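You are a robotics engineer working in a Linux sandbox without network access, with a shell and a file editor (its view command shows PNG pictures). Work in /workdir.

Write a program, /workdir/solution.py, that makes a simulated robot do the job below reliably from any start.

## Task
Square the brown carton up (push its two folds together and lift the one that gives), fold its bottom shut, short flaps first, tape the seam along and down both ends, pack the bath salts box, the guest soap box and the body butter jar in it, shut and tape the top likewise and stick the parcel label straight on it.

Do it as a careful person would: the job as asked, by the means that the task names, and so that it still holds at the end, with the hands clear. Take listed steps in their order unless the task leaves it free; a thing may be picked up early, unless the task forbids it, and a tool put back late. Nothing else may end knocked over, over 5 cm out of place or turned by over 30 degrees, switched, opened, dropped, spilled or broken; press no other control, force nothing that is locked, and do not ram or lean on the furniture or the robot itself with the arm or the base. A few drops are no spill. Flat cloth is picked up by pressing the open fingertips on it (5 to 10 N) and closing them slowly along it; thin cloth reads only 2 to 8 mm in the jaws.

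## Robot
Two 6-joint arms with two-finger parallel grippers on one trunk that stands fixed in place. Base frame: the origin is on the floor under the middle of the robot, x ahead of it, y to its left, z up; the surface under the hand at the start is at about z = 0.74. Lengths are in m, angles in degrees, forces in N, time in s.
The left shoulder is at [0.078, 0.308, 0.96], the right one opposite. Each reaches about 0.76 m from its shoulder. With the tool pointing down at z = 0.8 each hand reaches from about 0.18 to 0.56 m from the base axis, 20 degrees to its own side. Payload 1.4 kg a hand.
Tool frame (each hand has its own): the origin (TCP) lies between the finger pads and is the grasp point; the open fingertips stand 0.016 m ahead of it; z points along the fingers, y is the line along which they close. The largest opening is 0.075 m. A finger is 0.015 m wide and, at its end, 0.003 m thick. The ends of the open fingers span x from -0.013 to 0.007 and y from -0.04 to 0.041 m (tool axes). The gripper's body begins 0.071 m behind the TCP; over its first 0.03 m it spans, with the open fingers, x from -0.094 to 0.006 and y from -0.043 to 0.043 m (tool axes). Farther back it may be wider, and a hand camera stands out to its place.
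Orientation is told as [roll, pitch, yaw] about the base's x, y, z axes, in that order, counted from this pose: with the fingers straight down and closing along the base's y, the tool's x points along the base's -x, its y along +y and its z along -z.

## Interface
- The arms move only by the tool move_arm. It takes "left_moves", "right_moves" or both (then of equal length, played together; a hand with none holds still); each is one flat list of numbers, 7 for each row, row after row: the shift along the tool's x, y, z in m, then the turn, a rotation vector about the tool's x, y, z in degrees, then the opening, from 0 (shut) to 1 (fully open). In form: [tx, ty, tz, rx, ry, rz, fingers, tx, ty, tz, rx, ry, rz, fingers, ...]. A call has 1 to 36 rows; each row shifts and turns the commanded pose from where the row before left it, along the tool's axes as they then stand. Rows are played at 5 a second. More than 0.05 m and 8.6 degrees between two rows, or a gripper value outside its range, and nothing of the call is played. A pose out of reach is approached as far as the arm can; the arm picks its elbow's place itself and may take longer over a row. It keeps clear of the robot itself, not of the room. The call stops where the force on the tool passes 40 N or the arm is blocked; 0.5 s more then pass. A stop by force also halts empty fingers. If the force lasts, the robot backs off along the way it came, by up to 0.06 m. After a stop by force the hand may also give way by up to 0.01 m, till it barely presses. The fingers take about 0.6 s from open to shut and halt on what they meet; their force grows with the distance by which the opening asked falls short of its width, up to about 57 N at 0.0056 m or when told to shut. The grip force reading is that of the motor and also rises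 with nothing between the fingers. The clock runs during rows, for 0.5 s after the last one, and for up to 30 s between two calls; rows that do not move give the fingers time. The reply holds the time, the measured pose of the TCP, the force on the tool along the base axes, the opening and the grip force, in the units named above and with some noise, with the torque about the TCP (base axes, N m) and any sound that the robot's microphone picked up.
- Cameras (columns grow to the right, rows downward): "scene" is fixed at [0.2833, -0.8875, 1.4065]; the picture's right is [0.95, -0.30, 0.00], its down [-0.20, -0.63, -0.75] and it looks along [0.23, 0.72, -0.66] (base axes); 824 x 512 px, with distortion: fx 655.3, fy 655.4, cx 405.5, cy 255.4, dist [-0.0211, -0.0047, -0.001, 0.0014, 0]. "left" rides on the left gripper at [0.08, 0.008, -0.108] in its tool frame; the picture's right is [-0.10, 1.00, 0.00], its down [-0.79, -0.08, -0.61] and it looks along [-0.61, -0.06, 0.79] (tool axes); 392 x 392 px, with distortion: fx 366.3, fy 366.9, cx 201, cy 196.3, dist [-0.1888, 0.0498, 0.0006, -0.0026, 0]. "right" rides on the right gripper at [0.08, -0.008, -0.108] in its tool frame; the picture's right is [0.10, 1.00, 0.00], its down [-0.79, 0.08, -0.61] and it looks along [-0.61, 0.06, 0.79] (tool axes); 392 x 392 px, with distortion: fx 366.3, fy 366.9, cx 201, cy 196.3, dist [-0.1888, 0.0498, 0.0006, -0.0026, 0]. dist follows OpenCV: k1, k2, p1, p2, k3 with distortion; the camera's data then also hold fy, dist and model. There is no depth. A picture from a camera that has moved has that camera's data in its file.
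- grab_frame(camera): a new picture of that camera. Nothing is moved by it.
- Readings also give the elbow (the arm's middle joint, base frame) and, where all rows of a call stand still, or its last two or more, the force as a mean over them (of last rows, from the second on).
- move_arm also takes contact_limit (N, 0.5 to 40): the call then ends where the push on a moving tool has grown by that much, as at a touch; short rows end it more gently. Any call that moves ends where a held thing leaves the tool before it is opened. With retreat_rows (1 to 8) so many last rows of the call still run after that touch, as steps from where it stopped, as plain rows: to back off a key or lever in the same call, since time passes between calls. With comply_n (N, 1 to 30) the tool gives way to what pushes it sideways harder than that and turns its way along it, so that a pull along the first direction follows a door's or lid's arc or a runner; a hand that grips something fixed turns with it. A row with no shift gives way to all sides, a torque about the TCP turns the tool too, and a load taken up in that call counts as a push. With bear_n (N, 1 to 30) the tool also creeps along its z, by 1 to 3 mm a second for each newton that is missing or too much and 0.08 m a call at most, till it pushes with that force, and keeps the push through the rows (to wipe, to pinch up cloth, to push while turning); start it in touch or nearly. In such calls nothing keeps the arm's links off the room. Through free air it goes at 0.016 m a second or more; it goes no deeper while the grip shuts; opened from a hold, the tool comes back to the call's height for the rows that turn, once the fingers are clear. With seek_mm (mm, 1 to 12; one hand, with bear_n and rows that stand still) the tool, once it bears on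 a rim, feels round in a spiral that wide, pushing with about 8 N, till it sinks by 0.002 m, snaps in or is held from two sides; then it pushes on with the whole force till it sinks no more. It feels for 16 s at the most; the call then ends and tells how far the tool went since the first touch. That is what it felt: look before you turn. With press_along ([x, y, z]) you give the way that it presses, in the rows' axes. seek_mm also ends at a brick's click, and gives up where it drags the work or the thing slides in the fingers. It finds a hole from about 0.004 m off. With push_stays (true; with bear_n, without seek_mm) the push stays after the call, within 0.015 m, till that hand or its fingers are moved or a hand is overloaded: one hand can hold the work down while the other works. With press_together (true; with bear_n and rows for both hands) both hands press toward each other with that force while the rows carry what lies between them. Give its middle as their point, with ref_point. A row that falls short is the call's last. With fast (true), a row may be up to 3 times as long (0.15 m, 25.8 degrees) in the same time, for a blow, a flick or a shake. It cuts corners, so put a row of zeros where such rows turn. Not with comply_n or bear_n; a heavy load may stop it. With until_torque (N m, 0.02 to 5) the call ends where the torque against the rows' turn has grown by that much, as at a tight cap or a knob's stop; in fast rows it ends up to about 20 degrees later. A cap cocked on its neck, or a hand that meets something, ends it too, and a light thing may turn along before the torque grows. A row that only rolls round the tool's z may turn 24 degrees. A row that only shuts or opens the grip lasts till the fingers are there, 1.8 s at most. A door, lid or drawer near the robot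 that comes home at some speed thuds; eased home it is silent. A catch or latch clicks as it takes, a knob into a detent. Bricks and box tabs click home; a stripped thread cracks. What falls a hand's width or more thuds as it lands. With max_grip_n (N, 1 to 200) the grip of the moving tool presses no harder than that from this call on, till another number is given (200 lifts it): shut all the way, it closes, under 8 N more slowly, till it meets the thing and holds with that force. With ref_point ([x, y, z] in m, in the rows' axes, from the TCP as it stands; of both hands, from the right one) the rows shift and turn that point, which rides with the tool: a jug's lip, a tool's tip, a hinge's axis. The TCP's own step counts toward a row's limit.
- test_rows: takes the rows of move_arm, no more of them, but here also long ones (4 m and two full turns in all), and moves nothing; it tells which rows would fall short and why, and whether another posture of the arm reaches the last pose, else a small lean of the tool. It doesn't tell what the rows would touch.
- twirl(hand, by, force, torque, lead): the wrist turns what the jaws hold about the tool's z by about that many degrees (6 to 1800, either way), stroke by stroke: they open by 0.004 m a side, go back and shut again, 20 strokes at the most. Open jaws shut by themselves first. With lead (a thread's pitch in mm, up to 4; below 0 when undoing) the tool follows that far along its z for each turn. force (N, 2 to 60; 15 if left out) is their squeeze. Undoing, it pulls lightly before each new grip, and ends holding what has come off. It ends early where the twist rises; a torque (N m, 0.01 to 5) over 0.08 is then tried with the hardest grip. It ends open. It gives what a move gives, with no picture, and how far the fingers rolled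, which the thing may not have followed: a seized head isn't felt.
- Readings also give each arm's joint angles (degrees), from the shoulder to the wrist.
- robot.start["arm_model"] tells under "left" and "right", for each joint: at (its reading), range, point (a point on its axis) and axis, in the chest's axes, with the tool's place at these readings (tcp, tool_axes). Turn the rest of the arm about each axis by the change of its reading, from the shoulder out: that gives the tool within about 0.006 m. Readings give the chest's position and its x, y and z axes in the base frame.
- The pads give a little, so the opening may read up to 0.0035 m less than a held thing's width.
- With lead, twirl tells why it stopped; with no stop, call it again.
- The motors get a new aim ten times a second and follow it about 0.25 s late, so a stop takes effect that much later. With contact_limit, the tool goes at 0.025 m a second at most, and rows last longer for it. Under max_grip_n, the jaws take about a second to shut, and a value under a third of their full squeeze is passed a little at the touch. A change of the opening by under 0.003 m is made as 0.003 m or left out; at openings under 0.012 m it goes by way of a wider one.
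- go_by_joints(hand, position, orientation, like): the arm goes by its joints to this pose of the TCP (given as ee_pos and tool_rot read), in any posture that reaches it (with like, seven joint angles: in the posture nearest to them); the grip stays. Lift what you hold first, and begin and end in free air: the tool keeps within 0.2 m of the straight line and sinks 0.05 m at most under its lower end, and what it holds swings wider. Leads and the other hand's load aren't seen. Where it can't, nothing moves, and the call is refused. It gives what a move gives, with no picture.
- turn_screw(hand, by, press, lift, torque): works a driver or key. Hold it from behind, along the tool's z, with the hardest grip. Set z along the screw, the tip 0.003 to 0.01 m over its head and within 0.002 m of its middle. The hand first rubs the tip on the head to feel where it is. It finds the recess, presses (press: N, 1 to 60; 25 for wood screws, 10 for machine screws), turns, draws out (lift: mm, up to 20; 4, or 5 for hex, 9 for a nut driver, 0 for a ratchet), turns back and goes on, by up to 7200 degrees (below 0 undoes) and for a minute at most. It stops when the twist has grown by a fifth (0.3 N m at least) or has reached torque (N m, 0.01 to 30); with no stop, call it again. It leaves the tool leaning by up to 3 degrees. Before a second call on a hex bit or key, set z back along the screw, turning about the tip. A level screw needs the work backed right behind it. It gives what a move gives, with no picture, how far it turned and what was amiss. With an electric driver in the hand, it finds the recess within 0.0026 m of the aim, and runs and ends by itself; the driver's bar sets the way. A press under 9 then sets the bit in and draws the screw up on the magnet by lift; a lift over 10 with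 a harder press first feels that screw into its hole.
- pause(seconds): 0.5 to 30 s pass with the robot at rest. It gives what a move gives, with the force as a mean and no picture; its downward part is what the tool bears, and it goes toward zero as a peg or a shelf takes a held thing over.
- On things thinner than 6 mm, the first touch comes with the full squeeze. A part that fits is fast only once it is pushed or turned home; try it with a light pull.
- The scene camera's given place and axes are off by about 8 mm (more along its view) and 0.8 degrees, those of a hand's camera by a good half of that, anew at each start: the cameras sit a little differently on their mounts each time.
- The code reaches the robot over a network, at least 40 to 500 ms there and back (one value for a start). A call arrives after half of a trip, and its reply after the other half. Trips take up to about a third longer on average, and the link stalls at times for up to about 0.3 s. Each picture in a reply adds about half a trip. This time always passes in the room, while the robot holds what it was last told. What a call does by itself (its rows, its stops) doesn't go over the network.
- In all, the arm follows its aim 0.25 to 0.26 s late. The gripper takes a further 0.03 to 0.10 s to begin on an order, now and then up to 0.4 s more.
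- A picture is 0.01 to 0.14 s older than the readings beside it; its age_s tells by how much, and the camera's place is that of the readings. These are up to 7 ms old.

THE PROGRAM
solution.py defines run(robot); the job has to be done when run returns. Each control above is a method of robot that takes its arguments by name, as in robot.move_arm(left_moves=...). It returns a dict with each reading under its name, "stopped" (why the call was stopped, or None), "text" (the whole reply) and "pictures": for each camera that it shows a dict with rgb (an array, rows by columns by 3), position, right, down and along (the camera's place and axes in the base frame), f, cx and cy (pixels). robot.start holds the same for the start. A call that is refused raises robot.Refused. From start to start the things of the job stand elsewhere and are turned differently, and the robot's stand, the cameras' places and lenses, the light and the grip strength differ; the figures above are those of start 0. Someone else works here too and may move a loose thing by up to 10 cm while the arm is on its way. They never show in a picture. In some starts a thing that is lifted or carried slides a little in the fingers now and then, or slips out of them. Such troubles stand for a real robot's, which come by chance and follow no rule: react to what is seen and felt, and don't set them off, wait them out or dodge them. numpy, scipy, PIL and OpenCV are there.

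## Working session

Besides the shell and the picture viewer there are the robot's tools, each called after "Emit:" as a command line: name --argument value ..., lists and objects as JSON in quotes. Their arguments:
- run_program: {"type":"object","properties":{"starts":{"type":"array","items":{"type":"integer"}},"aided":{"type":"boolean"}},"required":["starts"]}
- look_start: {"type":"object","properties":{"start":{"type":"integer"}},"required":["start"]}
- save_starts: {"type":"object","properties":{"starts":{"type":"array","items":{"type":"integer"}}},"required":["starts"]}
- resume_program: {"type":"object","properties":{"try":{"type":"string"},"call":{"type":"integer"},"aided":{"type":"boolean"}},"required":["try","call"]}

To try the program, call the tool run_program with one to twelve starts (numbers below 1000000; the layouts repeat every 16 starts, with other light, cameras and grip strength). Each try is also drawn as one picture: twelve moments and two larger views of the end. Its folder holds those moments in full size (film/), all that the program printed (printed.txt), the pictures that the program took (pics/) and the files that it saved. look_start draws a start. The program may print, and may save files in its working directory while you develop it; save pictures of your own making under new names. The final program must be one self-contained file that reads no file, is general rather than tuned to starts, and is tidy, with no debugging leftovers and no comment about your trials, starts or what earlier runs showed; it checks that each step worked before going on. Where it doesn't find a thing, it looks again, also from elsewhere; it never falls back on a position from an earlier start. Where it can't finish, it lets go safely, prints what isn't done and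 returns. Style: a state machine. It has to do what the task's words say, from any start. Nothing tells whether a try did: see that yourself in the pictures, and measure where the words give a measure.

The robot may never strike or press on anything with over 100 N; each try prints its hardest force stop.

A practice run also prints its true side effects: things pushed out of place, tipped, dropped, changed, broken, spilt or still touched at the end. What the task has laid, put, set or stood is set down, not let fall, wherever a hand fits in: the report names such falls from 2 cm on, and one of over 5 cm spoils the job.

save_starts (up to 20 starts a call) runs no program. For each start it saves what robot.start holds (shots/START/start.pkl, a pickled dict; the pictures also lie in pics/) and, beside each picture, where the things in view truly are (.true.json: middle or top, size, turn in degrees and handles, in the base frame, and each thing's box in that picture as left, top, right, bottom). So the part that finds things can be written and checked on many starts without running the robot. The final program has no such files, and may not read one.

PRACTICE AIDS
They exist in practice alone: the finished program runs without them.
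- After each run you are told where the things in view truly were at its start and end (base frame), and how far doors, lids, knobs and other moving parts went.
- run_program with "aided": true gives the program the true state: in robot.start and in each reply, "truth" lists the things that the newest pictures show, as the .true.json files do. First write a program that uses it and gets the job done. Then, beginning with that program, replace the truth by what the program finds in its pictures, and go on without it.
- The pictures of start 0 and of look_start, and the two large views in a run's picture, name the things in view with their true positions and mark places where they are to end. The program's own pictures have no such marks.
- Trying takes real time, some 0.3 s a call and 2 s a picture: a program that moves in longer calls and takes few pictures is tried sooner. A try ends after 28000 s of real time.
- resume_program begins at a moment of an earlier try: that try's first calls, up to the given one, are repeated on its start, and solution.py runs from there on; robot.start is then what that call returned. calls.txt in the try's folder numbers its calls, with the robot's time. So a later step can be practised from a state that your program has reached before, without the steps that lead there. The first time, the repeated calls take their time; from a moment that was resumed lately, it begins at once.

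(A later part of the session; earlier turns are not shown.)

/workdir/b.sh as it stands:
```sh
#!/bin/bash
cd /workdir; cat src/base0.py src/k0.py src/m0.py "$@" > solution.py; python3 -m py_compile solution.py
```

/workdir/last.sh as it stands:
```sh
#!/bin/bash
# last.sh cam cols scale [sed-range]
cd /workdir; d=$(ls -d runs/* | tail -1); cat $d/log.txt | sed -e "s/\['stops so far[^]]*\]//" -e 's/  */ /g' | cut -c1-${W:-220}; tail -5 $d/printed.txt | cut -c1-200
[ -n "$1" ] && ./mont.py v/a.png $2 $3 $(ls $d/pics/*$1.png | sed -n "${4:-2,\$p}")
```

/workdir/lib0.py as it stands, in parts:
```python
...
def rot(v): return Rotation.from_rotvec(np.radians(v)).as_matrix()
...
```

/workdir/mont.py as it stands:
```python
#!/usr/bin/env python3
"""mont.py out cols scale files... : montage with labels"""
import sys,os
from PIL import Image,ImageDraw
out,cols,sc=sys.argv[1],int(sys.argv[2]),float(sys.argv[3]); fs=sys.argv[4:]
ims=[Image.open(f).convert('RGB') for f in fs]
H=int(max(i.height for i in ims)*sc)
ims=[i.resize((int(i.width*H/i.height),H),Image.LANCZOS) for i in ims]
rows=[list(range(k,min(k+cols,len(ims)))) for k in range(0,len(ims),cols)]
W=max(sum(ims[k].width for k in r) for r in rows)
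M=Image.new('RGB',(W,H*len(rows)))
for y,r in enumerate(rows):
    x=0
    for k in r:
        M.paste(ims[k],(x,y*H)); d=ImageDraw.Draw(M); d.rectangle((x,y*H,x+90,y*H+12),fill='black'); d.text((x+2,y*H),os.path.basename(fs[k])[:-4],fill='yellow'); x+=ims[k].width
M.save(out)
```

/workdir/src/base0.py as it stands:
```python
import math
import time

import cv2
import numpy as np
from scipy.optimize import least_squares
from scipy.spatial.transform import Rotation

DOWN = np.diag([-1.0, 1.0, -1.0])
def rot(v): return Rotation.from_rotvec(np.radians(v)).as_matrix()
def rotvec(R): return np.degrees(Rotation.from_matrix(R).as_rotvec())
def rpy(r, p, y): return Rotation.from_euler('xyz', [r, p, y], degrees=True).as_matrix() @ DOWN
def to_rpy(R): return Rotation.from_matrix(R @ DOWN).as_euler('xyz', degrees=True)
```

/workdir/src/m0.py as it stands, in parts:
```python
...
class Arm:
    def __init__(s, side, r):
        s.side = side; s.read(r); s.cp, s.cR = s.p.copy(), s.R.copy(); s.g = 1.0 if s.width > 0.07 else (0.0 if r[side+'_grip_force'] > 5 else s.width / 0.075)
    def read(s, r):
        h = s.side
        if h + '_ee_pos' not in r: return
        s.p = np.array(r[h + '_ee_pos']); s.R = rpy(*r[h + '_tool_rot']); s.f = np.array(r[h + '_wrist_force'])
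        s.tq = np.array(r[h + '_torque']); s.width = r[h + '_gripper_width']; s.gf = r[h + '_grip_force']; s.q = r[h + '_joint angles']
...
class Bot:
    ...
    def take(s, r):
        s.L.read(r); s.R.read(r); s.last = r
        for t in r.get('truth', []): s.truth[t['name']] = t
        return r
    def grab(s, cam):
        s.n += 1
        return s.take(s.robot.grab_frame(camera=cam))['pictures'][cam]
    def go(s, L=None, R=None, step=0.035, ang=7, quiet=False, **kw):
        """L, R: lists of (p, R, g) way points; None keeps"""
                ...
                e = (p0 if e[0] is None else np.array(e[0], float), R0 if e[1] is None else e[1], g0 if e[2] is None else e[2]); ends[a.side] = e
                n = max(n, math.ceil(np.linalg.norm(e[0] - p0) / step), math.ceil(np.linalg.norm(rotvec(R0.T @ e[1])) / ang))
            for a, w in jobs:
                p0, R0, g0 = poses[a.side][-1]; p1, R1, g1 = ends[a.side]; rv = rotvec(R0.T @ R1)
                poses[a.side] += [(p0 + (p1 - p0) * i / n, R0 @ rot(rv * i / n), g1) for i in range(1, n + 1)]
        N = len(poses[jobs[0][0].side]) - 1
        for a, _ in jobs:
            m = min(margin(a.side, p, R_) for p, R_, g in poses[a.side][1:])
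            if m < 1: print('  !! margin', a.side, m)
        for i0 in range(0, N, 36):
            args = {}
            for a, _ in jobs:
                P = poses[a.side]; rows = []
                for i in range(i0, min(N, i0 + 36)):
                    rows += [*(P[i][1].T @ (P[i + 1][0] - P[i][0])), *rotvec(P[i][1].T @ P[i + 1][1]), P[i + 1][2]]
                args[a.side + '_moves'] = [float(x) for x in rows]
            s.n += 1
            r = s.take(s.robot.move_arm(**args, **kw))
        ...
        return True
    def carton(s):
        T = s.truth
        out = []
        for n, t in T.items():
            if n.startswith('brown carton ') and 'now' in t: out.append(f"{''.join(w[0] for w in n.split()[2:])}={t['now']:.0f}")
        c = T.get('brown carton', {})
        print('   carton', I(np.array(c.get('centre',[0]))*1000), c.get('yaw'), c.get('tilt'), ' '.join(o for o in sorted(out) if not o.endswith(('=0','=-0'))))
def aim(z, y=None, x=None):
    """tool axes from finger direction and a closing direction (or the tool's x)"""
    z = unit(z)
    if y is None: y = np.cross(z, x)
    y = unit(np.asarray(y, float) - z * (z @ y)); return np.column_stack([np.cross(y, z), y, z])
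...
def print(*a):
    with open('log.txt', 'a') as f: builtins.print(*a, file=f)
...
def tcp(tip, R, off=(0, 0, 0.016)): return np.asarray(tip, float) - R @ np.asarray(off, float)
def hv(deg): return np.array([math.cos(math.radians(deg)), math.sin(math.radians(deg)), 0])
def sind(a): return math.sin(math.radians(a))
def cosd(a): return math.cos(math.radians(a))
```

```bash
cd /workdir; ./last.sh
```

```text
#1 t3.9 L p(456,-47,873) e(-5,3,0) eR(0,1,-1) f(-5,3,0) w0 R p(466,-500,874) e(-3,0,0) eR(-1,1,1) f(-5,4,-1) w0 
#2 t5.3 L p(455,-48,773) e(-6,3,0) eR(1,1,-1) f(0,0,3) w0 R p(465,-498,776) e(-4,3,2) eR(0,1,0) f(-1,0,2) w0 
#3 t7.2 L p(456,-51,750) e(-4,-1,9) eR(-1,1,-1) f(-6,9,18) w0 R p(468,-500,758) e(-2,1,2) eR(0,1,0) f(-3,2,6) w0 
#4 t9.6 R p(474,-473,756) e(5,-18,0) eR(-4,-1,-1) f(-1,-9,7) w0 
 carton (490,-180,742) -89.0 0 bw=178 lw=2 rw=2
#6 t12.2 L p(458,-51,750) e(-3,-1,9) eR(-1,1,-1) f(-6,11,19) w0 R p(481,-462,779) e(12,-36,-5) eR(-9,-2,-2) f(5,-16,-2) w0 
 carton (491,-173,749) -88.0 3 bw=178 lw=2 rw=2
#8 t13.8 L p(462,-52,751) e(1,3,10) eR(0,1,0) f(-10,16,21) w0 R p(481,-460,780) e(16,-43,-4) eR(-11,-2,-3) f(3,-18,-2) w0 
 carton (492,-172,749) -88.0 3 bw=178 lw=2 rw=2
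#10 t15.4 L p(465,-51,751) e(4,7,10) eR(0,0,1) f(-8,18,22) w0 R p(480,-458,780) e(18,-50,-4) eR(-13,-3,-4) f(3,-20,-2) w0 
 carton (492,-171,749) -88.0 4 bw=178 lw=2 rw=2
#12 t17.0 L p(467,-51,751) e(6,11,10) eR(1,0,1) f(-8,21,25) w0 R p(478,-456,781) e(19,-57,-3) eR(-14,-3,-4) f(2,-21,-2) w0 
 carton (493,-171,749) -89.0 4 bw=178 lw=2 rw=2
#14 t18.7 L p(468,-52,751) e(7,15,10) eR(2,0,1) f(-9,24,28) w0 R p(477,-453,783) e(22,-63,-1) eR(-16,-4,-5) f(1,-24,1) w0 
 carton (494,-170,742) -89.0 0 bw=168 lw=12 rw=2
```

```bash
cd /workdir; cat > exp/sq.py <<'EOF'
def square(b):
    c=b.truth['brown carton']; u=hv(c['yaw']); v=np.cross(Z,u); O=np.array(c['centre'])-0.12*u-0.02*v; O[2]=0.74
    RL=aim(-Z+0.55*u+0.45*v,-u)
    RR=aim(-Z-0.15*u+0.35*v,x=-u)
    F=O+0.41*u; H=O+0.24*u
    pl=O-0.010*u
    off=(0.006,0,0.016)
    b.go(L=(tcp(pl+0.12*Z,RL),RL,0),R=(tcp(F+0.015*u+0.12*Z,RR,off),RR,0),quiet=True)
    b.go(L=(tcp(pl+0.02*Z,RL),),R=(tcp(F+0.015*u+0.02*Z,RR,off),),quiet=True)
    b.go(L=(tcp(pl-0.012*Z,RL),),R=(tcp(F+0.015*u+0.001*Z,RR,off),),step=0.006,quiet=True)
    b.go(R=(tcp(F-0.03*u+0.001*Z,RR,off),),step=0.006,quiet=True)
    b.go(L=(tcp(pl-0.012*Z+0.018*u,RL),),R=(tcp(F-0.10*u+0.035*Z-0.012*v,RR,off),),step=0.006)
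    b.grab('scene');b.carton()
    b.go(L=(tcp(pl-0.005*Z,RL),),R=(tcp(F-0.05*u+0.04*Z,RR,off),),step=0.01)
    b.grab('scene');b.carton()
    for a in (25,40,55,70,85,95):
        R=aim(-Z-(0.15+a/200)*u+(0.35+a/300)*v,x=-u)
        b.go(R=(tcp(H-0.035*u+0.165*(cosd(a)*u+sind(a)*Z),R,off),R),step=0.01)
        b.grab('scene');b.carton()
    b.go(R=(b.R.cp+0.09*u-0.03*Z,),step=0.01)
    b.grab('scene');b.carton()
    b.robot.pause(seconds=10)
    b.grab('scene');b.carton()
EOF
cat > exp/e4.py <<'EOF'
def run(robot):
    b=Bot(robot); square(b)
EOF
./b.sh exp/sq.py exp/e4.py
```

```text
(no output)
```

Emit:
run_program --starts '[8]' --aided true

```text
start 8: the program ran to its end; ended at 43 s after 24 calls; force stops 0; side effects: pc carton left is still touched; pc carton right is still touched; picture: runs/010_start8/film.png
truly, at the start (base frame, m): brown carton middle [0.489, -0.187, 0.742], turned -89.0 degrees; bath salts box middle [0.554, 0.103, 0.763], turned -86.0 degrees; brown carton inside top [0.445, -0.187, 0.828], turned -89.0 degrees; guest soap box middle [0.457, 0.139, 0.759], turned -86.0 degrees; body butter jar middle [0.463, 0.042, 0.764], turned -86.0 degrees; parcel label middle [0.664, 0.054, 0.815], turned -90.0 degrees; brown carton left bottom flap middle [0.399, -0.153, 0.749], turned to 0.0 degrees (shut 90.0, open 0.0); brown carton front bottom flap middle [0.395, -0.188, 0.742], turned to 0.0 degrees (shut 90.0, open 0.0); brown carton left wall middle [0.488, -0.151, 0.749], turned to 2.0 degrees (shut 90.0, open 0.0); brown carton back bottom flap middle [0.398, -0.358, 0.752], turned to 0.0 degrees (shut 90.0, open 0.0); brown carton right bottom flap middle [0.403, -0.393, 0.745], turned to -0.0 degrees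 (shut 90.0, open 0.0); brown carton back wall middle [0.492, -0.356, 0.752], turned to 178.0 degrees (shut 90.0, open 0.0); brown carton left top flap middle [0.578, -0.15, 0.749], turned to 0.0 degrees (shut 90.0, open 0.0); brown carton front top flap middle [0.583, -0.185, 0.742], turned to 0.0 degrees (shut 90.0, open 0.0); brown carton right wall middle [0.493, -0.392, 0.745], turned to 2.0 degrees (shut 90.0, open 0.0); brown carton back top flap middle [0.586, -0.355, 0.752], turned to 0.0 degrees (shut 90.0, open 0.0)
truly, at the end (base frame, m): bath salts box middle [0.554, 0.103, 0.763], turned -86.0 degrees; brown carton inside top [0.45, -0.142, 0.859], turned -91.0 degrees; guest soap box middle [0.457, 0.139, 0.759], turned -86.0 degrees; body butter jar middle [0.463, 0.042, 0.764], turned -86.0 degrees; parcel label middle [0.664, 0.054, 0.815], turned -90.0 degrees; brown carton right wall middle [0.492, -0.333, 0.88], turned to 37.9 degrees (shut 90.0, open 0.0); brown carton left bottom flap middle [0.405, -0.098, 0.814], turned to 0.0 degrees (shut 90.0, open 0.0); brown carton back wall middle [0.493, -0.265, 0.918], turned to 142.1 degrees (shut 90.0, open 0.0); brown carton right top flap middle [0.582, -0.334, 0.88], turned to -0.0 degrees (shut 90.0, open 0.0); brown carton back bottom flap middle [0.399, -0.264, 0.917], turned to 1.5 degrees (shut 90.0, open 0.0); brown carton left top flap middle [0.585, -0.101, 0.814], turned to 0.0 degrees (shut 90.0, open 0.0); toiletries tray middle [0.504, 0.1, 0.745], turned -86.0 degrees; brown carton back top flap middle [0.587, -0.266, 0.918], turned to 0.0 degrees (shut 90.0, open 0.0); blue tape gun middle [0.533, -0.551, 0.769], turned 11.0 degrees; label feeder middle [0.69, 0.054, 0.777],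 turned -90.0 degrees; carton leaflet middle [0.849, -0.279, 0.873], turned -94.0 degrees
truly, parts that move: brown carton left bottom flap turns from 90 (shut) to 0 (open) degrees: 0 at the start, 0 to 0 on the way, 0 at the end; brown carton front bottom flap turns from 90 (shut) to 0 (open) degrees: 0 at the start, 0 to 1.6 on the way, 1.2 at the end; brown carton left wall turns from 90 (shut) to 0 (open) degrees: 2 at the start, 2 to 66.7 on the way, 37.9 at the end; brown carton back bottom flap turns from 90 (shut) to 0 (open) degrees: 0 at the start, 0 to 4.7 on the way, 1.5 at the end; brown carton right bottom flap turns from 90 (shut) to 0 (open) degrees: -0 at the start, -3.3 to -0 on the way, -1.3 at the end; brown carton back wall turns from 90 (shut) to 0 (open) degrees: 178 at the start, 113.3 to 178 on the way, 142.1 at the end; brown carton left top flap turns from 90 (shut) to 0 (open) degrees: 0 at the start, 0 to 0 on the way, 0 at the end; brown carton front top flap turns from 90 (shut) to 0 (open) degrees: 0 at the start, 0 to 0 on the way, 0 at the end
```

```bash
cd /workdir; ./last.sh
```

```text
#5 t13.3 L p(470,-52,750) e(9,16,9) eR(3,-1,1) f(-8,21,28) w0 R p(478,-452,787) e(23,-66,-2) eR(-16,-4,-5) f(2,-25,2) w0 
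 carton (497,-171,742) -89.0 0 bw=167 lw=13 rw=13
#7 t15.7 L p(473,-49,753) e(12,1,5) eR(0,-2,2) f(5,0,4) w0 R p(478,-460,791) e(10,-24,-3) eR(-6,-1,-2) f(-5,-3,2) w0 
 carton (497,-171,744) -90.0 1 bw=169 lw=11 rw=13
#9 t17.5 R p(477,-457,813) e(9,-26,-10) eR(-7,0,-3) f(2,-8,-3) w0 
 carton (496,-171,750) -90.0 4 bw=169 lw=11 rw=13
#11 t19.8 R p(478,-432,852) e(11,-23,-7) eR(-7,-1,-1) f(2,-9,2) w0 
 carton (497,-172,742) -90.0 0 bw=142 lw=38 rw=13
#13 t22.0 R p(473,-388,882) e(6,-10,-4) eR(-3,-1,0) f(5,-6,0) w0 
 carton (495,-173,742) -90.0 0 bw=122 lw=58 rw=58
#15 t24.2 R p(466,-347,900) e(1,-6,-6) eR(-2,0,0) f(5,-5,-1) w0 
 carton (493,-173,758) -91.0 8 bw=118 lw=62 rw=62
#17 t26.4 R p(465,-304,909) e(1,-4,-6) eR(-2,0,0) f(4,-5,0) w0 
 carton (494,-163,792) -90.0 25 bw=134 lw=46 rw=46
#19 t28.1 R p(474,-289,908) e(10,-18,-6) eR(-4,-1,-4) f(1,-12,4) w0 
 carton (500,-161,793) -88.0 25 bbf=5 bw=122 fbf=2 lw=58 rbf=-3 rw=58
#21 t31.3 R p(467,-362,881) e(2,-2,-3) eR(-1,0,-1) f(-4,4,0) w0 
 carton (494,-167,776) -91.0 17 bbf=2 bw=142 fbf=1 lw=38 rbf=-1 rw=38
 carton (494,-167,776) -91.0 17 bbf=2 bw=142 fbf=1 lw=38 rbf=-1 rw=38
```

```bash
cd /workdir
cat > src/c0.py <<'EOF'
def hand_points(g):
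    """points on the hand in tool axes: (fingers, rest)"""
    h = 0.0375 * g
    fin = [(x, s * (h + t), z) for s in (-1, 1) for z, t, x0 in ((0.016, 0.003, -0.008), (-0.005, 0.010, -0.027), (-0.03, 0.019, -0.05), (-0.055, 0.028, -0.07)) for x in (0.006, x0)]
    fin += [(-0.094, s * (h + 0.012), -0.056) for s in (-1, 1)]
    rest = [(x, y, z) for x in (0.006, -0.044, -0.094) for y in (-0.045, 0, 0.045) for z in (-0.06, -0.09)]
    rest += [(-0.044 + 0.032 * math.cos(a), 0.032 * math.sin(a), z) for a in np.arange(6) * math.pi / 3 for z in (-0.12, -0.16, -0.2)]
    cam = [(0.093 + dx, dy, -0.124 + dz) for dx, dz in ((0.017, 0), (-0.017, 0), (0, 0.017), (0, -0.017)) for dy in (-0.018, 0.018)] + [(x, 0, -0.12) for x in (0.01, 0.03, 0.055)]
    return np.array(fin), np.array(rest), np.array(cam)
def box_dist(P, box):
    c, A, half = box
    d = np.abs((P - c) @ A) - half
    return np.linalg.norm(np.maximum(d, 0), axis=-1) + np.minimum(d.max(-1), 0)
def boxes_from_truth(T):
    out = {}
    for n, t in T.items():
        if 'size' in t and 'centre' in t and not n.startswith('brown') and t['centre'][2] > 0.73:
            c, A, h = np.array(t['centre']), rot([0, 0, t['yaw']]), np.array(t['size']) / 2
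            if n == 'blue tape gun':
                out['roll'] = (c + A @ [0.024, 0.007, 0], A, np.array([0.05, 0.05, 0.029])); out['handle'] = (c + A @ [-0.094, -0.017, 0], A, np.array([0.06, 0.014, 0.018]))
                out['roller'] = (c + A @ [0.13, -0.04, 0], A, np.array([0.023, 0.023, 0.029]))
            elif n == 'carton leaflet':
                B = A @ rot([-20, 0, 0]); out['leaflet'] = (c + A @ [0, -0.048, 0], B, np.array([0.21, 0.003, 0.141]))
            else: out[n.split()[-1] + n[0]] = (c, A, h)
    return out
def near(p, R, g, boxes, limit=0.012):
    out = {}
    for part, P in zip(('fin', 'body', 'cam'), hand_points(g)):
        P = p + P @ R.T
        for n, bx in boxes.items():
            d = box_dist(P, bx).min()
            if d < limit: out[part + '-' + n] = d
        if part != 'fin' and P[:, 2].min() < 0.74 + limit: out[part + '-table'] = P[:, 2].min() - 0.74
    return out
EOF
python3 - <<'EOF'
s=open('/workdir/src/m0.py').read()
s=s.replace("""            if m < 1: print('  !! margin', a.side, m)
""","""            if m < 1: print('  !! margin', a.side, round(m))
            hits = {}; B = boxes_from_truth(s.truth)
            for p, R_, g in poses[a.side][1:]:
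                for k, d in near(p, R_, g, B, 0.006).items(): hits[k] = min(hits.get(k, 1), round(d * 1000))
            if hits: print('  !! near', a.side, hits)
""")
s=s.replace("    def carton(s):","""    def mark(s, name, **kw):
        import pickle
        st = dict(kw, truth=s.truth, n=s.n, cmd={a.side: (a.cp, a.cR, a.g) for a in (s.L, s.R)})
        pickle.dump(st, open(f'mark_{name}.pkl', 'wb')); print('MARK', name, s.n)
    def restore(s, hexed):
        import pickle
        st = pickle.loads(bytes.fromhex(hexed)); s.truth = {**st['truth'], **s.truth}; s.n = st['n']
        for a in (s.L, s.R): a.cp, a.cR, a.g = st['cmd'][a.side]
        return st
    def wait(s, t):
        s.n += 1; s.take(s.robot.pause(seconds=t))
    def look(s):
        s.grab('scene'); s.carton()
    def carton(s):""")
s=s.replace("s.side = side; s.read(r); s.cp, s.cR = s.p.copy(), s.R.copy(); s.g = 1.0 if s.width > 0.07 else (0.0 if r[side+'_grip_force'] > 5 else s.width / 0.075)",
"s.side = side; s.p, s.R = np.zeros(3), np.eye(3); s.read(r); s.cp, s.cR, s.g = s.p.copy(), s.R.copy(), 1.0")
open('/workdir/src/m0.py','w').write(s)
EOF
cat > b.sh <<'EOF'
#!/bin/bash
# b.sh [-m runs/NNN/mark_x.pkl] files
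cd /workdir; H="MARK=None"
if [ "$1" = -m ]; then H="MARK='$(python3 -c "print(open('$2','rb').read().hex())")'"; shift; shift; fi
(cat src/base0.py src/k0.py src/m0.py src/c0.py; echo "$H"; cat "$@") > solution.py; python3 -m py_compile solution.py
cat src/base0.py src/k0.py src/m0.py src/c0.py | grep -v -e '^import builtins' -e '^def print' -e "open('log.txt'" > lib0.py
EOF
cat > exp/sq.py <<'EOF'
def square(b):
    c=b.truth['brown carton']; u=hv(c['yaw']); v=np.cross(Z,u); O=np.array(c['centre'])-0.12*u-0.02*v; O[2]=0.74
    RL=aim(-Z+0.55*u+0.45*v,-u)
    RR=aim(-Z-0.15*u+0.35*v,x=-u)
    F=O+0.41*u; H=O+0.24*u-0.015*u
    pl=O-0.010*u
    off=(0.006,0,0.016)
    b.go(L=(tcp(pl+0.12*Z,RL),RL,0),R=(tcp(F+0.015*u+0.12*Z,RR,off),RR,0),quiet=True)
    b.go(L=(tcp(pl+0.02*Z,RL),),R=(tcp(F+0.015*u+0.02*Z,RR,off),),quiet=True)
    b.go(L=(tcp(pl-0.012*Z,RL),),R=(tcp(F+0.015*u+0.001*Z,RR,off),),step=0.006,quiet=True)
    b.go(R=(tcp(F-0.03*u+0.001*Z,RR,off),),step=0.006,quiet=True)
    b.go(L=(tcp(pl-0.012*Z+0.018*u,RL),),R=(tcp(F-0.10*u+0.035*Z-0.012*v,RR,off),),step=0.006)
    b.go(L=(tcp(pl-0.005*Z,RL),),R=(tcp(F-0.06*u+0.05*Z,RR,off),),step=0.01)
    b.look()
    for a in (30,45,60,72):
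        R=aim(-Z-(0.15-a/200)*u+(0.35+a/300)*v,x=-u)
        b.go(R=(tcp(H-0.015*u+0.17*(cosd(a)*u+sind(a)*Z)-(0.005+a*0.0002)*Z,R,off),R),step=0.01)
        b.look()
    b.go(L=[(None,)]);b.mark('open',O=O,u=u,v=v,H=H)
EOF
./b.sh exp/sq.py exp/e4.py
```

```text
(no output)
```

Emit:
run_program --starts '[8]' --aided true

```text
start 8: the program ran to its end; ended at 25 s after 16 calls; force stops 0; side effects: pc carton right is still touched; pc carton left is still touched; picture: runs/011_start8/film.png
truly, at the start (base frame, m): brown carton middle [0.489, -0.187, 0.742], turned -89.0 degrees; bath salts box middle [0.554, 0.103, 0.763], turned -86.0 degrees; brown carton inside top [0.445, -0.187, 0.828], turned -89.0 degrees; guest soap box middle [0.457, 0.139, 0.759], turned -86.0 degrees; body butter jar middle [0.463, 0.042, 0.764], turned -86.0 degrees; parcel label middle [0.664, 0.054, 0.815], turned -90.0 degrees; brown carton left bottom flap middle [0.399, -0.153, 0.749], turned to 0.0 degrees (shut 90.0, open 0.0); brown carton front bottom flap middle [0.395, -0.188, 0.742], turned to 0.0 degrees (shut 90.0, open 0.0); brown carton left wall middle [0.488, -0.151, 0.749], turned to 2.0 degrees (shut 90.0, open 0.0); brown carton back bottom flap middle [0.398, -0.358, 0.752], turned to 0.0 degrees (shut 90.0, open 0.0); brown carton right bottom flap middle [0.403, -0.393, 0.745], turned to -0.0 degrees (shut 90.0, open 0.0); brown carton back wall middle [0.492, -0.356, 0.752], turned to 178.0 degrees (shut 90.0, open 0.0); brown carton left top flap middle [0.578, -0.15, 0.749], turned to 0.0 degrees (shut 90.0, open 0.0); brown carton front top flap middle [0.583, -0.185, 0.742], turned to 0.0 degrees (shut 90.0, open 0.0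); brown carton right wall middle [0.493, -0.392, 0.745], turned to 2.0 degrees (shut 90.0, open 0.0); brown carton back top flap middle [0.586, -0.355, 0.752], turned to 0.0 degrees (shut 90.0, open 0.0)
truly, at the end (base frame, m): bath salts box middle [0.554, 0.103, 0.763], turned -86.0 degrees; guest soap box middle [0.457, 0.139, 0.759], turned -86.0 degrees; body butter jar middle [0.463, 0.042, 0.764], turned -86.0 degrees; parcel label middle [0.664, 0.054, 0.815], turned -90.0 degrees; brown carton right wall middle [0.503, -0.318, 0.825], turned to 73.9 degrees (shut 90.0, open 0.0); brown carton right bottom flap middle [0.413, -0.321, 0.825], turned to -0.0 degrees (shut 90.0, open 0.0); brown carton back wall middle [0.499, -0.22, 0.909], turned to 106.1 degrees (shut 90.0, open 0.0); brown carton left top flap middle [0.584, -0.071, 0.826], turned to 0.0 degrees (shut 90.0, open 0.0); brown carton back bottom flap middle [0.406, -0.223, 0.909], turned to 0.0 degrees (shut 90.0, open 0.0); toiletries tray middle [0.504, 0.1, 0.745], turned -86.0 degrees; brown carton right top flap middle [0.593, -0.315, 0.825], turned to -0.0 degrees (shut 90.0, open 0.0); brown carton front bottom flap middle [0.404, -0.176, 0.742], turned to 0.0 degrees (shut 90.0, open 0.0); brown carton back top flap middle [0.593, -0.217, 0.909], turned to 0.0 degrees (shut 90.0, open 0.0); label feeder middle [0.69, 0.054, 0.777], turned -90.0 degrees; blue tape gun middle [0.533, -0.551, 0.769], turned 11.0 degrees; carton leaflet middle [0.849, -0.279, 0.873], turned -94.0 degrees
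truly, parts that move: brown carton left bottom flap turns from 90 (shut) to 0 (open) degrees: 0 at the start, 0 to 0 on the way, 0 at the end; brown carton front bottom flap turns from 90 (shut) to 0 (open) degrees: 0 at the start, 0 to 0 on the way, 0 at the end; brown carton left wall turns from 90 (shut) to 0 (open) degrees: 2 at the start, 2 to 73.9 on the way, 73.9 at the end; brown carton back bottom flap turns from 90 (shut) to 0 (open) degrees: 0 at the start, 0 to 0 on the way, 0 at the end; brown carton right bottom flap turns from 90 (shut) to 0 (open) degrees: -0 at the start, -0 to -0 on the way, -0 at the end; brown carton back wall turns from 90 (shut) to 0 (open) degrees: 178 at the start, 106.1 to 178 on the way, 106.1 at the end; brown carton left top flap turns from 90 (shut) to 0 (open) degrees: 0 at the start, 0 to 0 on the way, 0 at the end; brown carton front top flap turns from 90 (shut) to 0 (open) degrees: 0 at the start, 0 to 0.1 on the way, 0.1 at the end
```

```bash
cd /workdir; ./last.sh
```

```text
 !! near left {'body-jarb': -1}
 !! near right {'body-handle': -3, 'fin-handle': 1}
 !! near right {'fin-handle': 1, 'body-handle': -3}
 !! near left {'body-jarb': 0}
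#5 t13.3 L p(472,-52,751) e(11,16,10) eR(3,-1,2) f(-8,22,28) w0 R p(478,-452,786) e(22,-66,-3) eR(-16,-3,-5) f(1,-25,1) w0 
 !! near left {'body-jarb': -1}
#6 t15.1 L p(474,-49,753) e(13,1,5) eR(0,-3,2) f(6,0,4) w0 R p(481,-455,801) e(13,-30,-3) eR(-8,-1,-3) f(-3,-5,2) w0 
 carton (496,-171,743) -89.0 0 bw=163 lw=17 rw=17
#8 t16.9 R p(472,-446,826) e(5,-15,-2) eR(-4,-1,-1) f(3,-9,-1) w0 
 carton (494,-172,742) -90.0 0 bw=153 lw=27 rw=17
#10 t19.2 R p(475,-421,862) e(10,-18,1) eR(-4,-2,-2) f(4,-10,1) w0 
 carton (495,-172,742) -89.0 0 bw=138 lw=42 rw=42
#12 t21.4 R p(478,-383,892) e(14,-17,8) eR(-4,-3,-2) f(2,-8,5) w0 
 carton (496,-172,742) -89.0 0 bw=121 lw=59 rw=59
#14 t23.4 R p(479,-346,909) e(16,-13,12) eR(-3,-4,-2) f(0,-5,8) w0 
 carton (498,-173,742) -88.0 0 bw=106 lw=74 rw=74
 !! near left {'body-jarb': -1}
#16 t24.8 L p(474,-49,753) e(13,1,5) eR(0,-3,2) f(4,2,2) w0 
MARK open 16
```

```bash
cd /workdir; cat >> exp/sq.py <<'EOF'
def overbend(b,O,u,v,H):
    b.go(L=[(b.L.cp-0.015*u+0.06*Z,),(b.L.cp-0.15*u+0.2*Z-0.05*v,)])
    b.look()
    off=(0.006,0,0.016)
    for a in (85,100,113):
        R=aim(-Z+0.2*u+0.6*v,x=-u)
        b.go(R=(tcp(H-0.008*u+0.17*(cosd(a)*u+sind(a)*Z)-0.021*Z,R,off),R),step=0.01)
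        b.look()
    b.wait(1)
    b.go(R=(b.R.cp+0.09*u+0.03*Z,),step=0.015)
    b.look()
    b.wait(10); b.look()
    b.mark('square')
EOF
cat > exp/e4.py <<'EOF'
def run(robot):
    b=Bot(robot); m=b.restore(MARK); overbend(b,m['O'],m['u'],m['v'],m['H'])
EOF
./b.sh -m runs/011_start8/mark_open.pkl exp/sq.py exp/e4.py
```

```text
(no output)
```

Emit:
resume_program --try "runs/011_start8" --call 16 --aided true

```text
start 8: the program ran to its end; ended at 50 s after 13 calls; force stops 0; side effects: pc tray was pushed out of place; picture: runs/012_start8/film.png
truly, at the start (base frame, m): brown carton middle [0.489, -0.187, 0.742], turned -89.0 degrees; bath salts box middle [0.554, 0.103, 0.763], turned -86.0 degrees; brown carton inside top [0.445, -0.187, 0.828], turned -89.0 degrees; guest soap box middle [0.457, 0.139, 0.759], turned -86.0 degrees; body butter jar middle [0.463, 0.042, 0.764], turned -86.0 degrees; parcel label middle [0.664, 0.054, 0.815], turned -90.0 degrees; brown carton left bottom flap middle [0.399, -0.153, 0.749], turned to 0.0 degrees (shut 90.0, open 0.0); brown carton front bottom flap middle [0.395, -0.188, 0.742], turned to 0.0 degrees (shut 90.0, open 0.0); brown carton left wall middle [0.488, -0.151, 0.749], turned to 2.0 degrees (shut 90.0, open 0.0); brown carton back bottom flap middle [0.398, -0.358, 0.752], turned to 0.0 degrees (shut 90.0, open 0.0); brown carton right bottom flap middle [0.403, -0.393, 0.745], turned to -0.0 degrees (shut 90.0, open 0.0); brown carton back wall middle [0.492, -0.356, 0.752], turned to 178.0 degrees (shut 90.0, open 0.0); brown carton left top flap middle [0.578, -0.15, 0.749], turned to 0.0 degrees (shut 90.0, open 0.0); brown carton front top flap middle [0.583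, -0.185, 0.742], turned to 0.0 degrees (shut 90.0, open 0.0); brown carton right wall middle [0.493, -0.392, 0.745], turned to 2.0 degrees (shut 90.0, open 0.0); brown carton back top flap middle [0.586, -0.355, 0.752], turned to 0.0 degrees (shut 90.0, open 0.0)
truly, at the end (base frame, m): bath salts box middle [0.559, 0.208, 0.763], turned -90.0 degrees; guest soap box middle [0.465, 0.25, 0.759], turned -90.0 degrees; body butter jar middle [0.464, 0.153, 0.764], turned -90.0 degrees; parcel label middle [0.676, 0.054, 0.837], turned -90.0 degrees; brown carton right wall middle [0.494, -0.216, 0.768], turned to 18.2 degrees (shut 90.0, open 0.0); brown carton back wall middle [0.494, -0.176, 0.799], turned to 161.8 degrees (shut 90.0, open 0.0); brown carton right bottom flap middle [0.404, -0.214, 0.768], turned to -0.0 degrees (shut 90.0, open 0.0); brown carton back bottom flap middle [0.4, -0.174, 0.799], turned to 0.0 degrees (shut 90.0, open 0.0); brown carton left wall middle [0.497, 0.026, 0.772], turned to 18.2 degrees (shut 90.0, open 0.0); brown carton right top flap middle [0.584, -0.217, 0.768], turned to -0.0 degrees (shut 90.0, open 0.0); brown carton back top flap middle [0.588, -0.177, 0.799], turned to 0.0 degrees (shut 90.0, open 0.0); brown carton front bottom flap middle [0.403, -0.013, 0.742], turned to 0.0 degrees (shut 90.0, open 0.0); toiletries tray middle [0.509, 0.208, 0.745], turned -90.0 degrees; brown carton left top flap middle [0.587, 0.024, 0.772], turned to 0.4 degrees (shut 90.0, open 0.0); blue tape gun middle [0.533, -0.551, 0.769], turned 11.0 degrees; label feeder middle [0.69, 0.054, 0.777], turned -90.0 degrees
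truly, parts that move: brown carton left bottom flap turns from 90 (shut) to 0 (open) degrees: 0 at the start, 0 to 1.2 on the way, 0.9 at the end; brown carton front bottom flap turns from 90 (shut) to 0 (open) degrees: 0 at the start, 0 to 0 on the way, 0 at the end; brown carton left wall turns from 90 (shut) to 0 (open) degrees: 2 at the start, 2 to 73.9 on the way, 18.2 at the end; brown carton back bottom flap turns from 90 (shut) to 0 (open) degrees: 0 at the start, 0 to 0 on the way, 0 at the end; brown carton right bottom flap turns from 90 (shut) to 0 (open) degrees: -0 at the start, -0 to -0 on the way, -0 at the end; brown carton back wall turns from 90 (shut) to 0 (open) degrees: 178 at the start, 106.1 to 178 on the way, 161.8 at the end; brown carton left top flap turns from 90 (shut) to 0 (open) degrees: 0 at the start, 0 to 0.4 on the way, 0.4 at the end; brown carton front top flap turns from 90 (shut) to 0 (open) degrees: 0 at the start, 0 to 0 on the way, 0 at the end
```

```bash
cd /workdir; ./last.sh scene 3 0.5 '2,$p'
```

```text
#17 t27.2 L p(416,98,949) e(8,-1,1) eR(0,-1,1) f(5,-2,0) w0 
 carton (492,-126,742) -90.0 0 bw=122 lbf=1 lw=58 rw=58
#19 t29.2 R p(470,-307,905) e(7,-4,2) eR(-1,-1,0) f(5,-3,0) w0 
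 carton (491,-107,742) -89.0 0 bw=117 lbf=1 lw=63 rw=63
#21 t31.5 R p(471,-264,906) e(9,-5,6) eR(-1,-2,-1) f(-5,-4,2) w0 
 carton (494,-69,742) -90.0 0 bw=115 lbf=1 lw=65 rw=65
#23 t33.5 R p(472,-227,897) e(11,-6,7) eR(-1,-3,-1) f(-1,-3,3) w0 
 carton (498,-14,742) -90.0 0 bw=122 lbf=1 lw=58 rw=58
#26 t37.9 R p(466,-313,917) e(4,-2,-3) eR(0,0,-1) f(1,0,-3) w0 
 carton (497,-14,742) -91.0 0 bw=162 lbf=1 lw=18 rw=18
 carton (497,-14,742) -91.0 0 bw=162 lbf=1 lw=18 rw=18
MARK square 29
```

```bash
cd /workdir
cat >> exp/sq.py <<'EOF'
def overbend(b,O,u,v,H,top=(110,125)):
    off=(0.006,0,0.016)
    R=aim(-Z+0.25*u+0.6*v,x=-u)
    def arc(a,dz=0.024,du=0.012): return (tcp(H-du*u+0.17*(cosd(a)*u+sind(a)*Z)-dz*Z,R,off),R)
    RL=aim(-Z+0.75*u+0.45*v,-u)
    b.go(L=(tcp(O-0.003*u,RL),RL),R=arc(82),step=0.01); b.look()
    b.go(R=arc(94),step=0.01); b.look()
    b.go(L=[(b.L.cp-0.03*u+0.04*Z,),(b.L.cp-0.2*u+0.2*Z-0.05*v,)],quiet=True)
    b.look()
    for a in top:
        b.go(R=arc(a),step=0.01); b.look()
    b.mark('over',O=O,u=u,v=v,H=H)
    b.go(R=[arc(110,0.015),arc(95,0.005,0)],step=0.015); b.look()
    b.go(R=(b.R.cp+0.06*u+0.03*Z,),step=0.015)
    b.look()
    b.wait(10); b.look()
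    b.mark('square')
EOF
./b.sh -m runs/011_start8/mark_open.pkl exp/sq.py exp/e4.py
```

```text
(no output)
```

Emit:
resume_program --try "runs/011_start8" --call 16 --aided true

```text
start 8: the program ran to its end; ended at 52 s after 16 calls; force stops 0; side effects: none; picture: runs/013_start8/film.png
truly, at the start (base frame, m): brown carton middle [0.489, -0.187, 0.742], turned -89.0 degrees; bath salts box middle [0.554, 0.103, 0.763], turned -86.0 degrees; brown carton inside top [0.445, -0.187, 0.828], turned -89.0 degrees; guest soap box middle [0.457, 0.139, 0.759], turned -86.0 degrees; body butter jar middle [0.463, 0.042, 0.764], turned -86.0 degrees; parcel label middle [0.664, 0.054, 0.815], turned -90.0 degrees; brown carton left bottom flap middle [0.399, -0.153, 0.749], turned to 0.0 degrees (shut 90.0, open 0.0); brown carton front bottom flap middle [0.395, -0.188, 0.742], turned to 0.0 degrees (shut 90.0, open 0.0); brown carton left wall middle [0.488, -0.151, 0.749], turned to 2.0 degrees (shut 90.0, open 0.0); brown carton back bottom flap middle [0.398, -0.358, 0.752], turned to 0.0 degrees (shut 90.0, open 0.0); brown carton right bottom flap middle [0.403, -0.393, 0.745], turned to -0.0 degrees (shut 90.0, open 0.0); brown carton back wall middle [0.492, -0.356, 0.752], turned to 178.0 degrees (shut 90.0, open 0.0); brown carton left top flap middle [0.578, -0.15, 0.749], turned to 0.0 degrees (shut 90.0, open 0.0); brown carton front top flap middle [0.583, -0.185, 0.742], turned to 0.0 degrees (shut 90.0, open 0.0); brown carton right wall middle [0.493, -0.392, 0.745], turned to 2.0 degrees (shut 90.0, open 0.0); brown carton back top flap middle [0.586, -0.355, 0.752], turned to 0.0 degrees (shut 90.0, open 0.0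)
truly, at the end (base frame, m): brown carton middle [0.486, -0.143, 0.742], turned -96.0 degrees; bath salts box middle [0.554, 0.103, 0.763], turned -86.0 degrees; guest soap box middle [0.457, 0.139, 0.759], turned -86.0 degrees; body butter jar middle [0.463, 0.042, 0.764], turned -86.0 degrees; parcel label middle [0.664, 0.054, 0.815], turned -90.0 degrees; brown carton back wall middle [0.476, -0.232, 0.89], turned to 121.6 degrees (shut 90.0, open 0.0); brown carton right wall middle [0.468, -0.308, 0.815], turned to 58.4 degrees (shut 90.0, open 0.0); brown carton back bottom flap middle [0.383, -0.221, 0.89], turned to 0.0 degrees (shut 90.0, open 0.0); brown carton back top flap middle [0.57, -0.242, 0.891], turned to -1.0 degrees (shut 90.0, open 0.0); brown carton right bottom flap middle [0.379, -0.298, 0.815], turned to -0.0 degrees (shut 90.0, open 0.0); brown carton right top flap middle [0.557, -0.318, 0.815], turned to -0.0 degrees (shut 90.0, open 0.0); toiletries tray middle [0.504, 0.1, 0.745], turned -86.0 degrees; brown carton left bottom flap middle [0.405, -0.057, 0.817], turned to 1.4 degrees (shut 90.0, open 0.0); brown carton left wall middle [0.495, -0.067, 0.817], turned to 58.4 degrees (shut 90.0, open 0.0); blue tape gun middle [0.533, -0.551, 0.769], turned 11.0 degrees; brown carton front bottom flap middle [0.393, -0.133, 0.743], turned to 1.2 degrees (shut 90.0, open 0.0)
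truly, parts that move: brown carton left bottom flap turns from 90 (shut) to 0 (open) degrees: 0 at the start, 0 to 2.1 on the way, 1.4 at the end; brown carton front bottom flap turns from 90 (shut) to 0 (open) degrees: 0 at the start, 0 to 1.3 on the way, 1.2 at the end; brown carton left wall turns from 90 (shut) to 0 (open) degrees: 2 at the start, 2 to 124.6 on the way, 58.4 at the end; brown carton back bottom flap turns from 90 (shut) to 0 (open) degrees: 0 at the start, 0 to 0 on the way, 0 at the end; brown carton right bottom flap turns from 90 (shut) to 0 (open) degrees: -0 at the start, -0 to -0 on the way, -0 at the end; brown carton back wall turns from 90 (shut) to 0 (open) degrees: 178 at the start, 55.4 to 178 on the way, 121.6 at the end; brown carton left top flap turns from 90 (shut) to 0 (open) degrees: 0 at the start, 0 to 4.7 on the way, 1.3 at the end; brown carton front top flap turns from 90 (shut) to 0 (open) degrees: 0 at the start, 0 to 0.1 on the way, 0.1 at the end
```

```bash
cd /workdir; ./last.sh scene 3 0.5 '2,$p'
```

```text
 !! near left {'body-jarb': -1}
#17 t26.2 L p(470,-50,753) e(9,6,1) eR(2,-1,2) f(1,2,1) w0 R p(474,-309,905) e(12,-2,6) eR(0,-3,0) f(5,-3,0) w0 
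 carton (495,-176,742) -88.0 0 bw=90 lw=90 rw=90
#19 t28.2 R p(469,-282,903) e(8,-10,3) eR(-2,-2,-1) f(-1,-5,1) w0 
 carton (493,-178,742) -89.0 0 bw=81 lw=99 rw=99
 carton (491,-172,742) -89.0 0 bw=80 lw=100 rw=100
#23 t33.4 R p(463,-225,891) e(2,-1,0) eR(0,-1,1) f(-6,-3,-2) w0 
 carton (494,-135,742) -93.0 0 bw=76 lbf=1 lw=104 rw=104
#25 t35.6 R p(459,-190,868) e(-1,-4,-2) eR(-1,0,0) f(-5,-5,2) w0 
 carton (487,-142,744) -96.0 1 btf=-1 bw=55 fbf=1 lbf=2 ltf=5 lw=125 rw=125
MARK over 26
#27 t38.4 R p(466,-282,916) e(4,-2,-3) eR(0,-1,-1) f(0,0,-4) w0 
 carton (486,-143,742) -96.0 0 btf=-1 bw=94 fbf=1 lbf=1 ltf=1 lw=86 rw=86
#29 t40.6 R p(467,-341,947) e(4,-1,-2) eR(0,-1,-1) f(1,0,-4) w0 
 carton (486,-143,742) -96.0 0 btf=-1 bw=122 fbf=1 lbf=1 ltf=1 lw=58 rw=58
 carton (486,-143,742) -96.0 0 btf=-1 bw=122 fbf=1 lbf=1 ltf=1 lw=58 rw=58
MARK square 32
```

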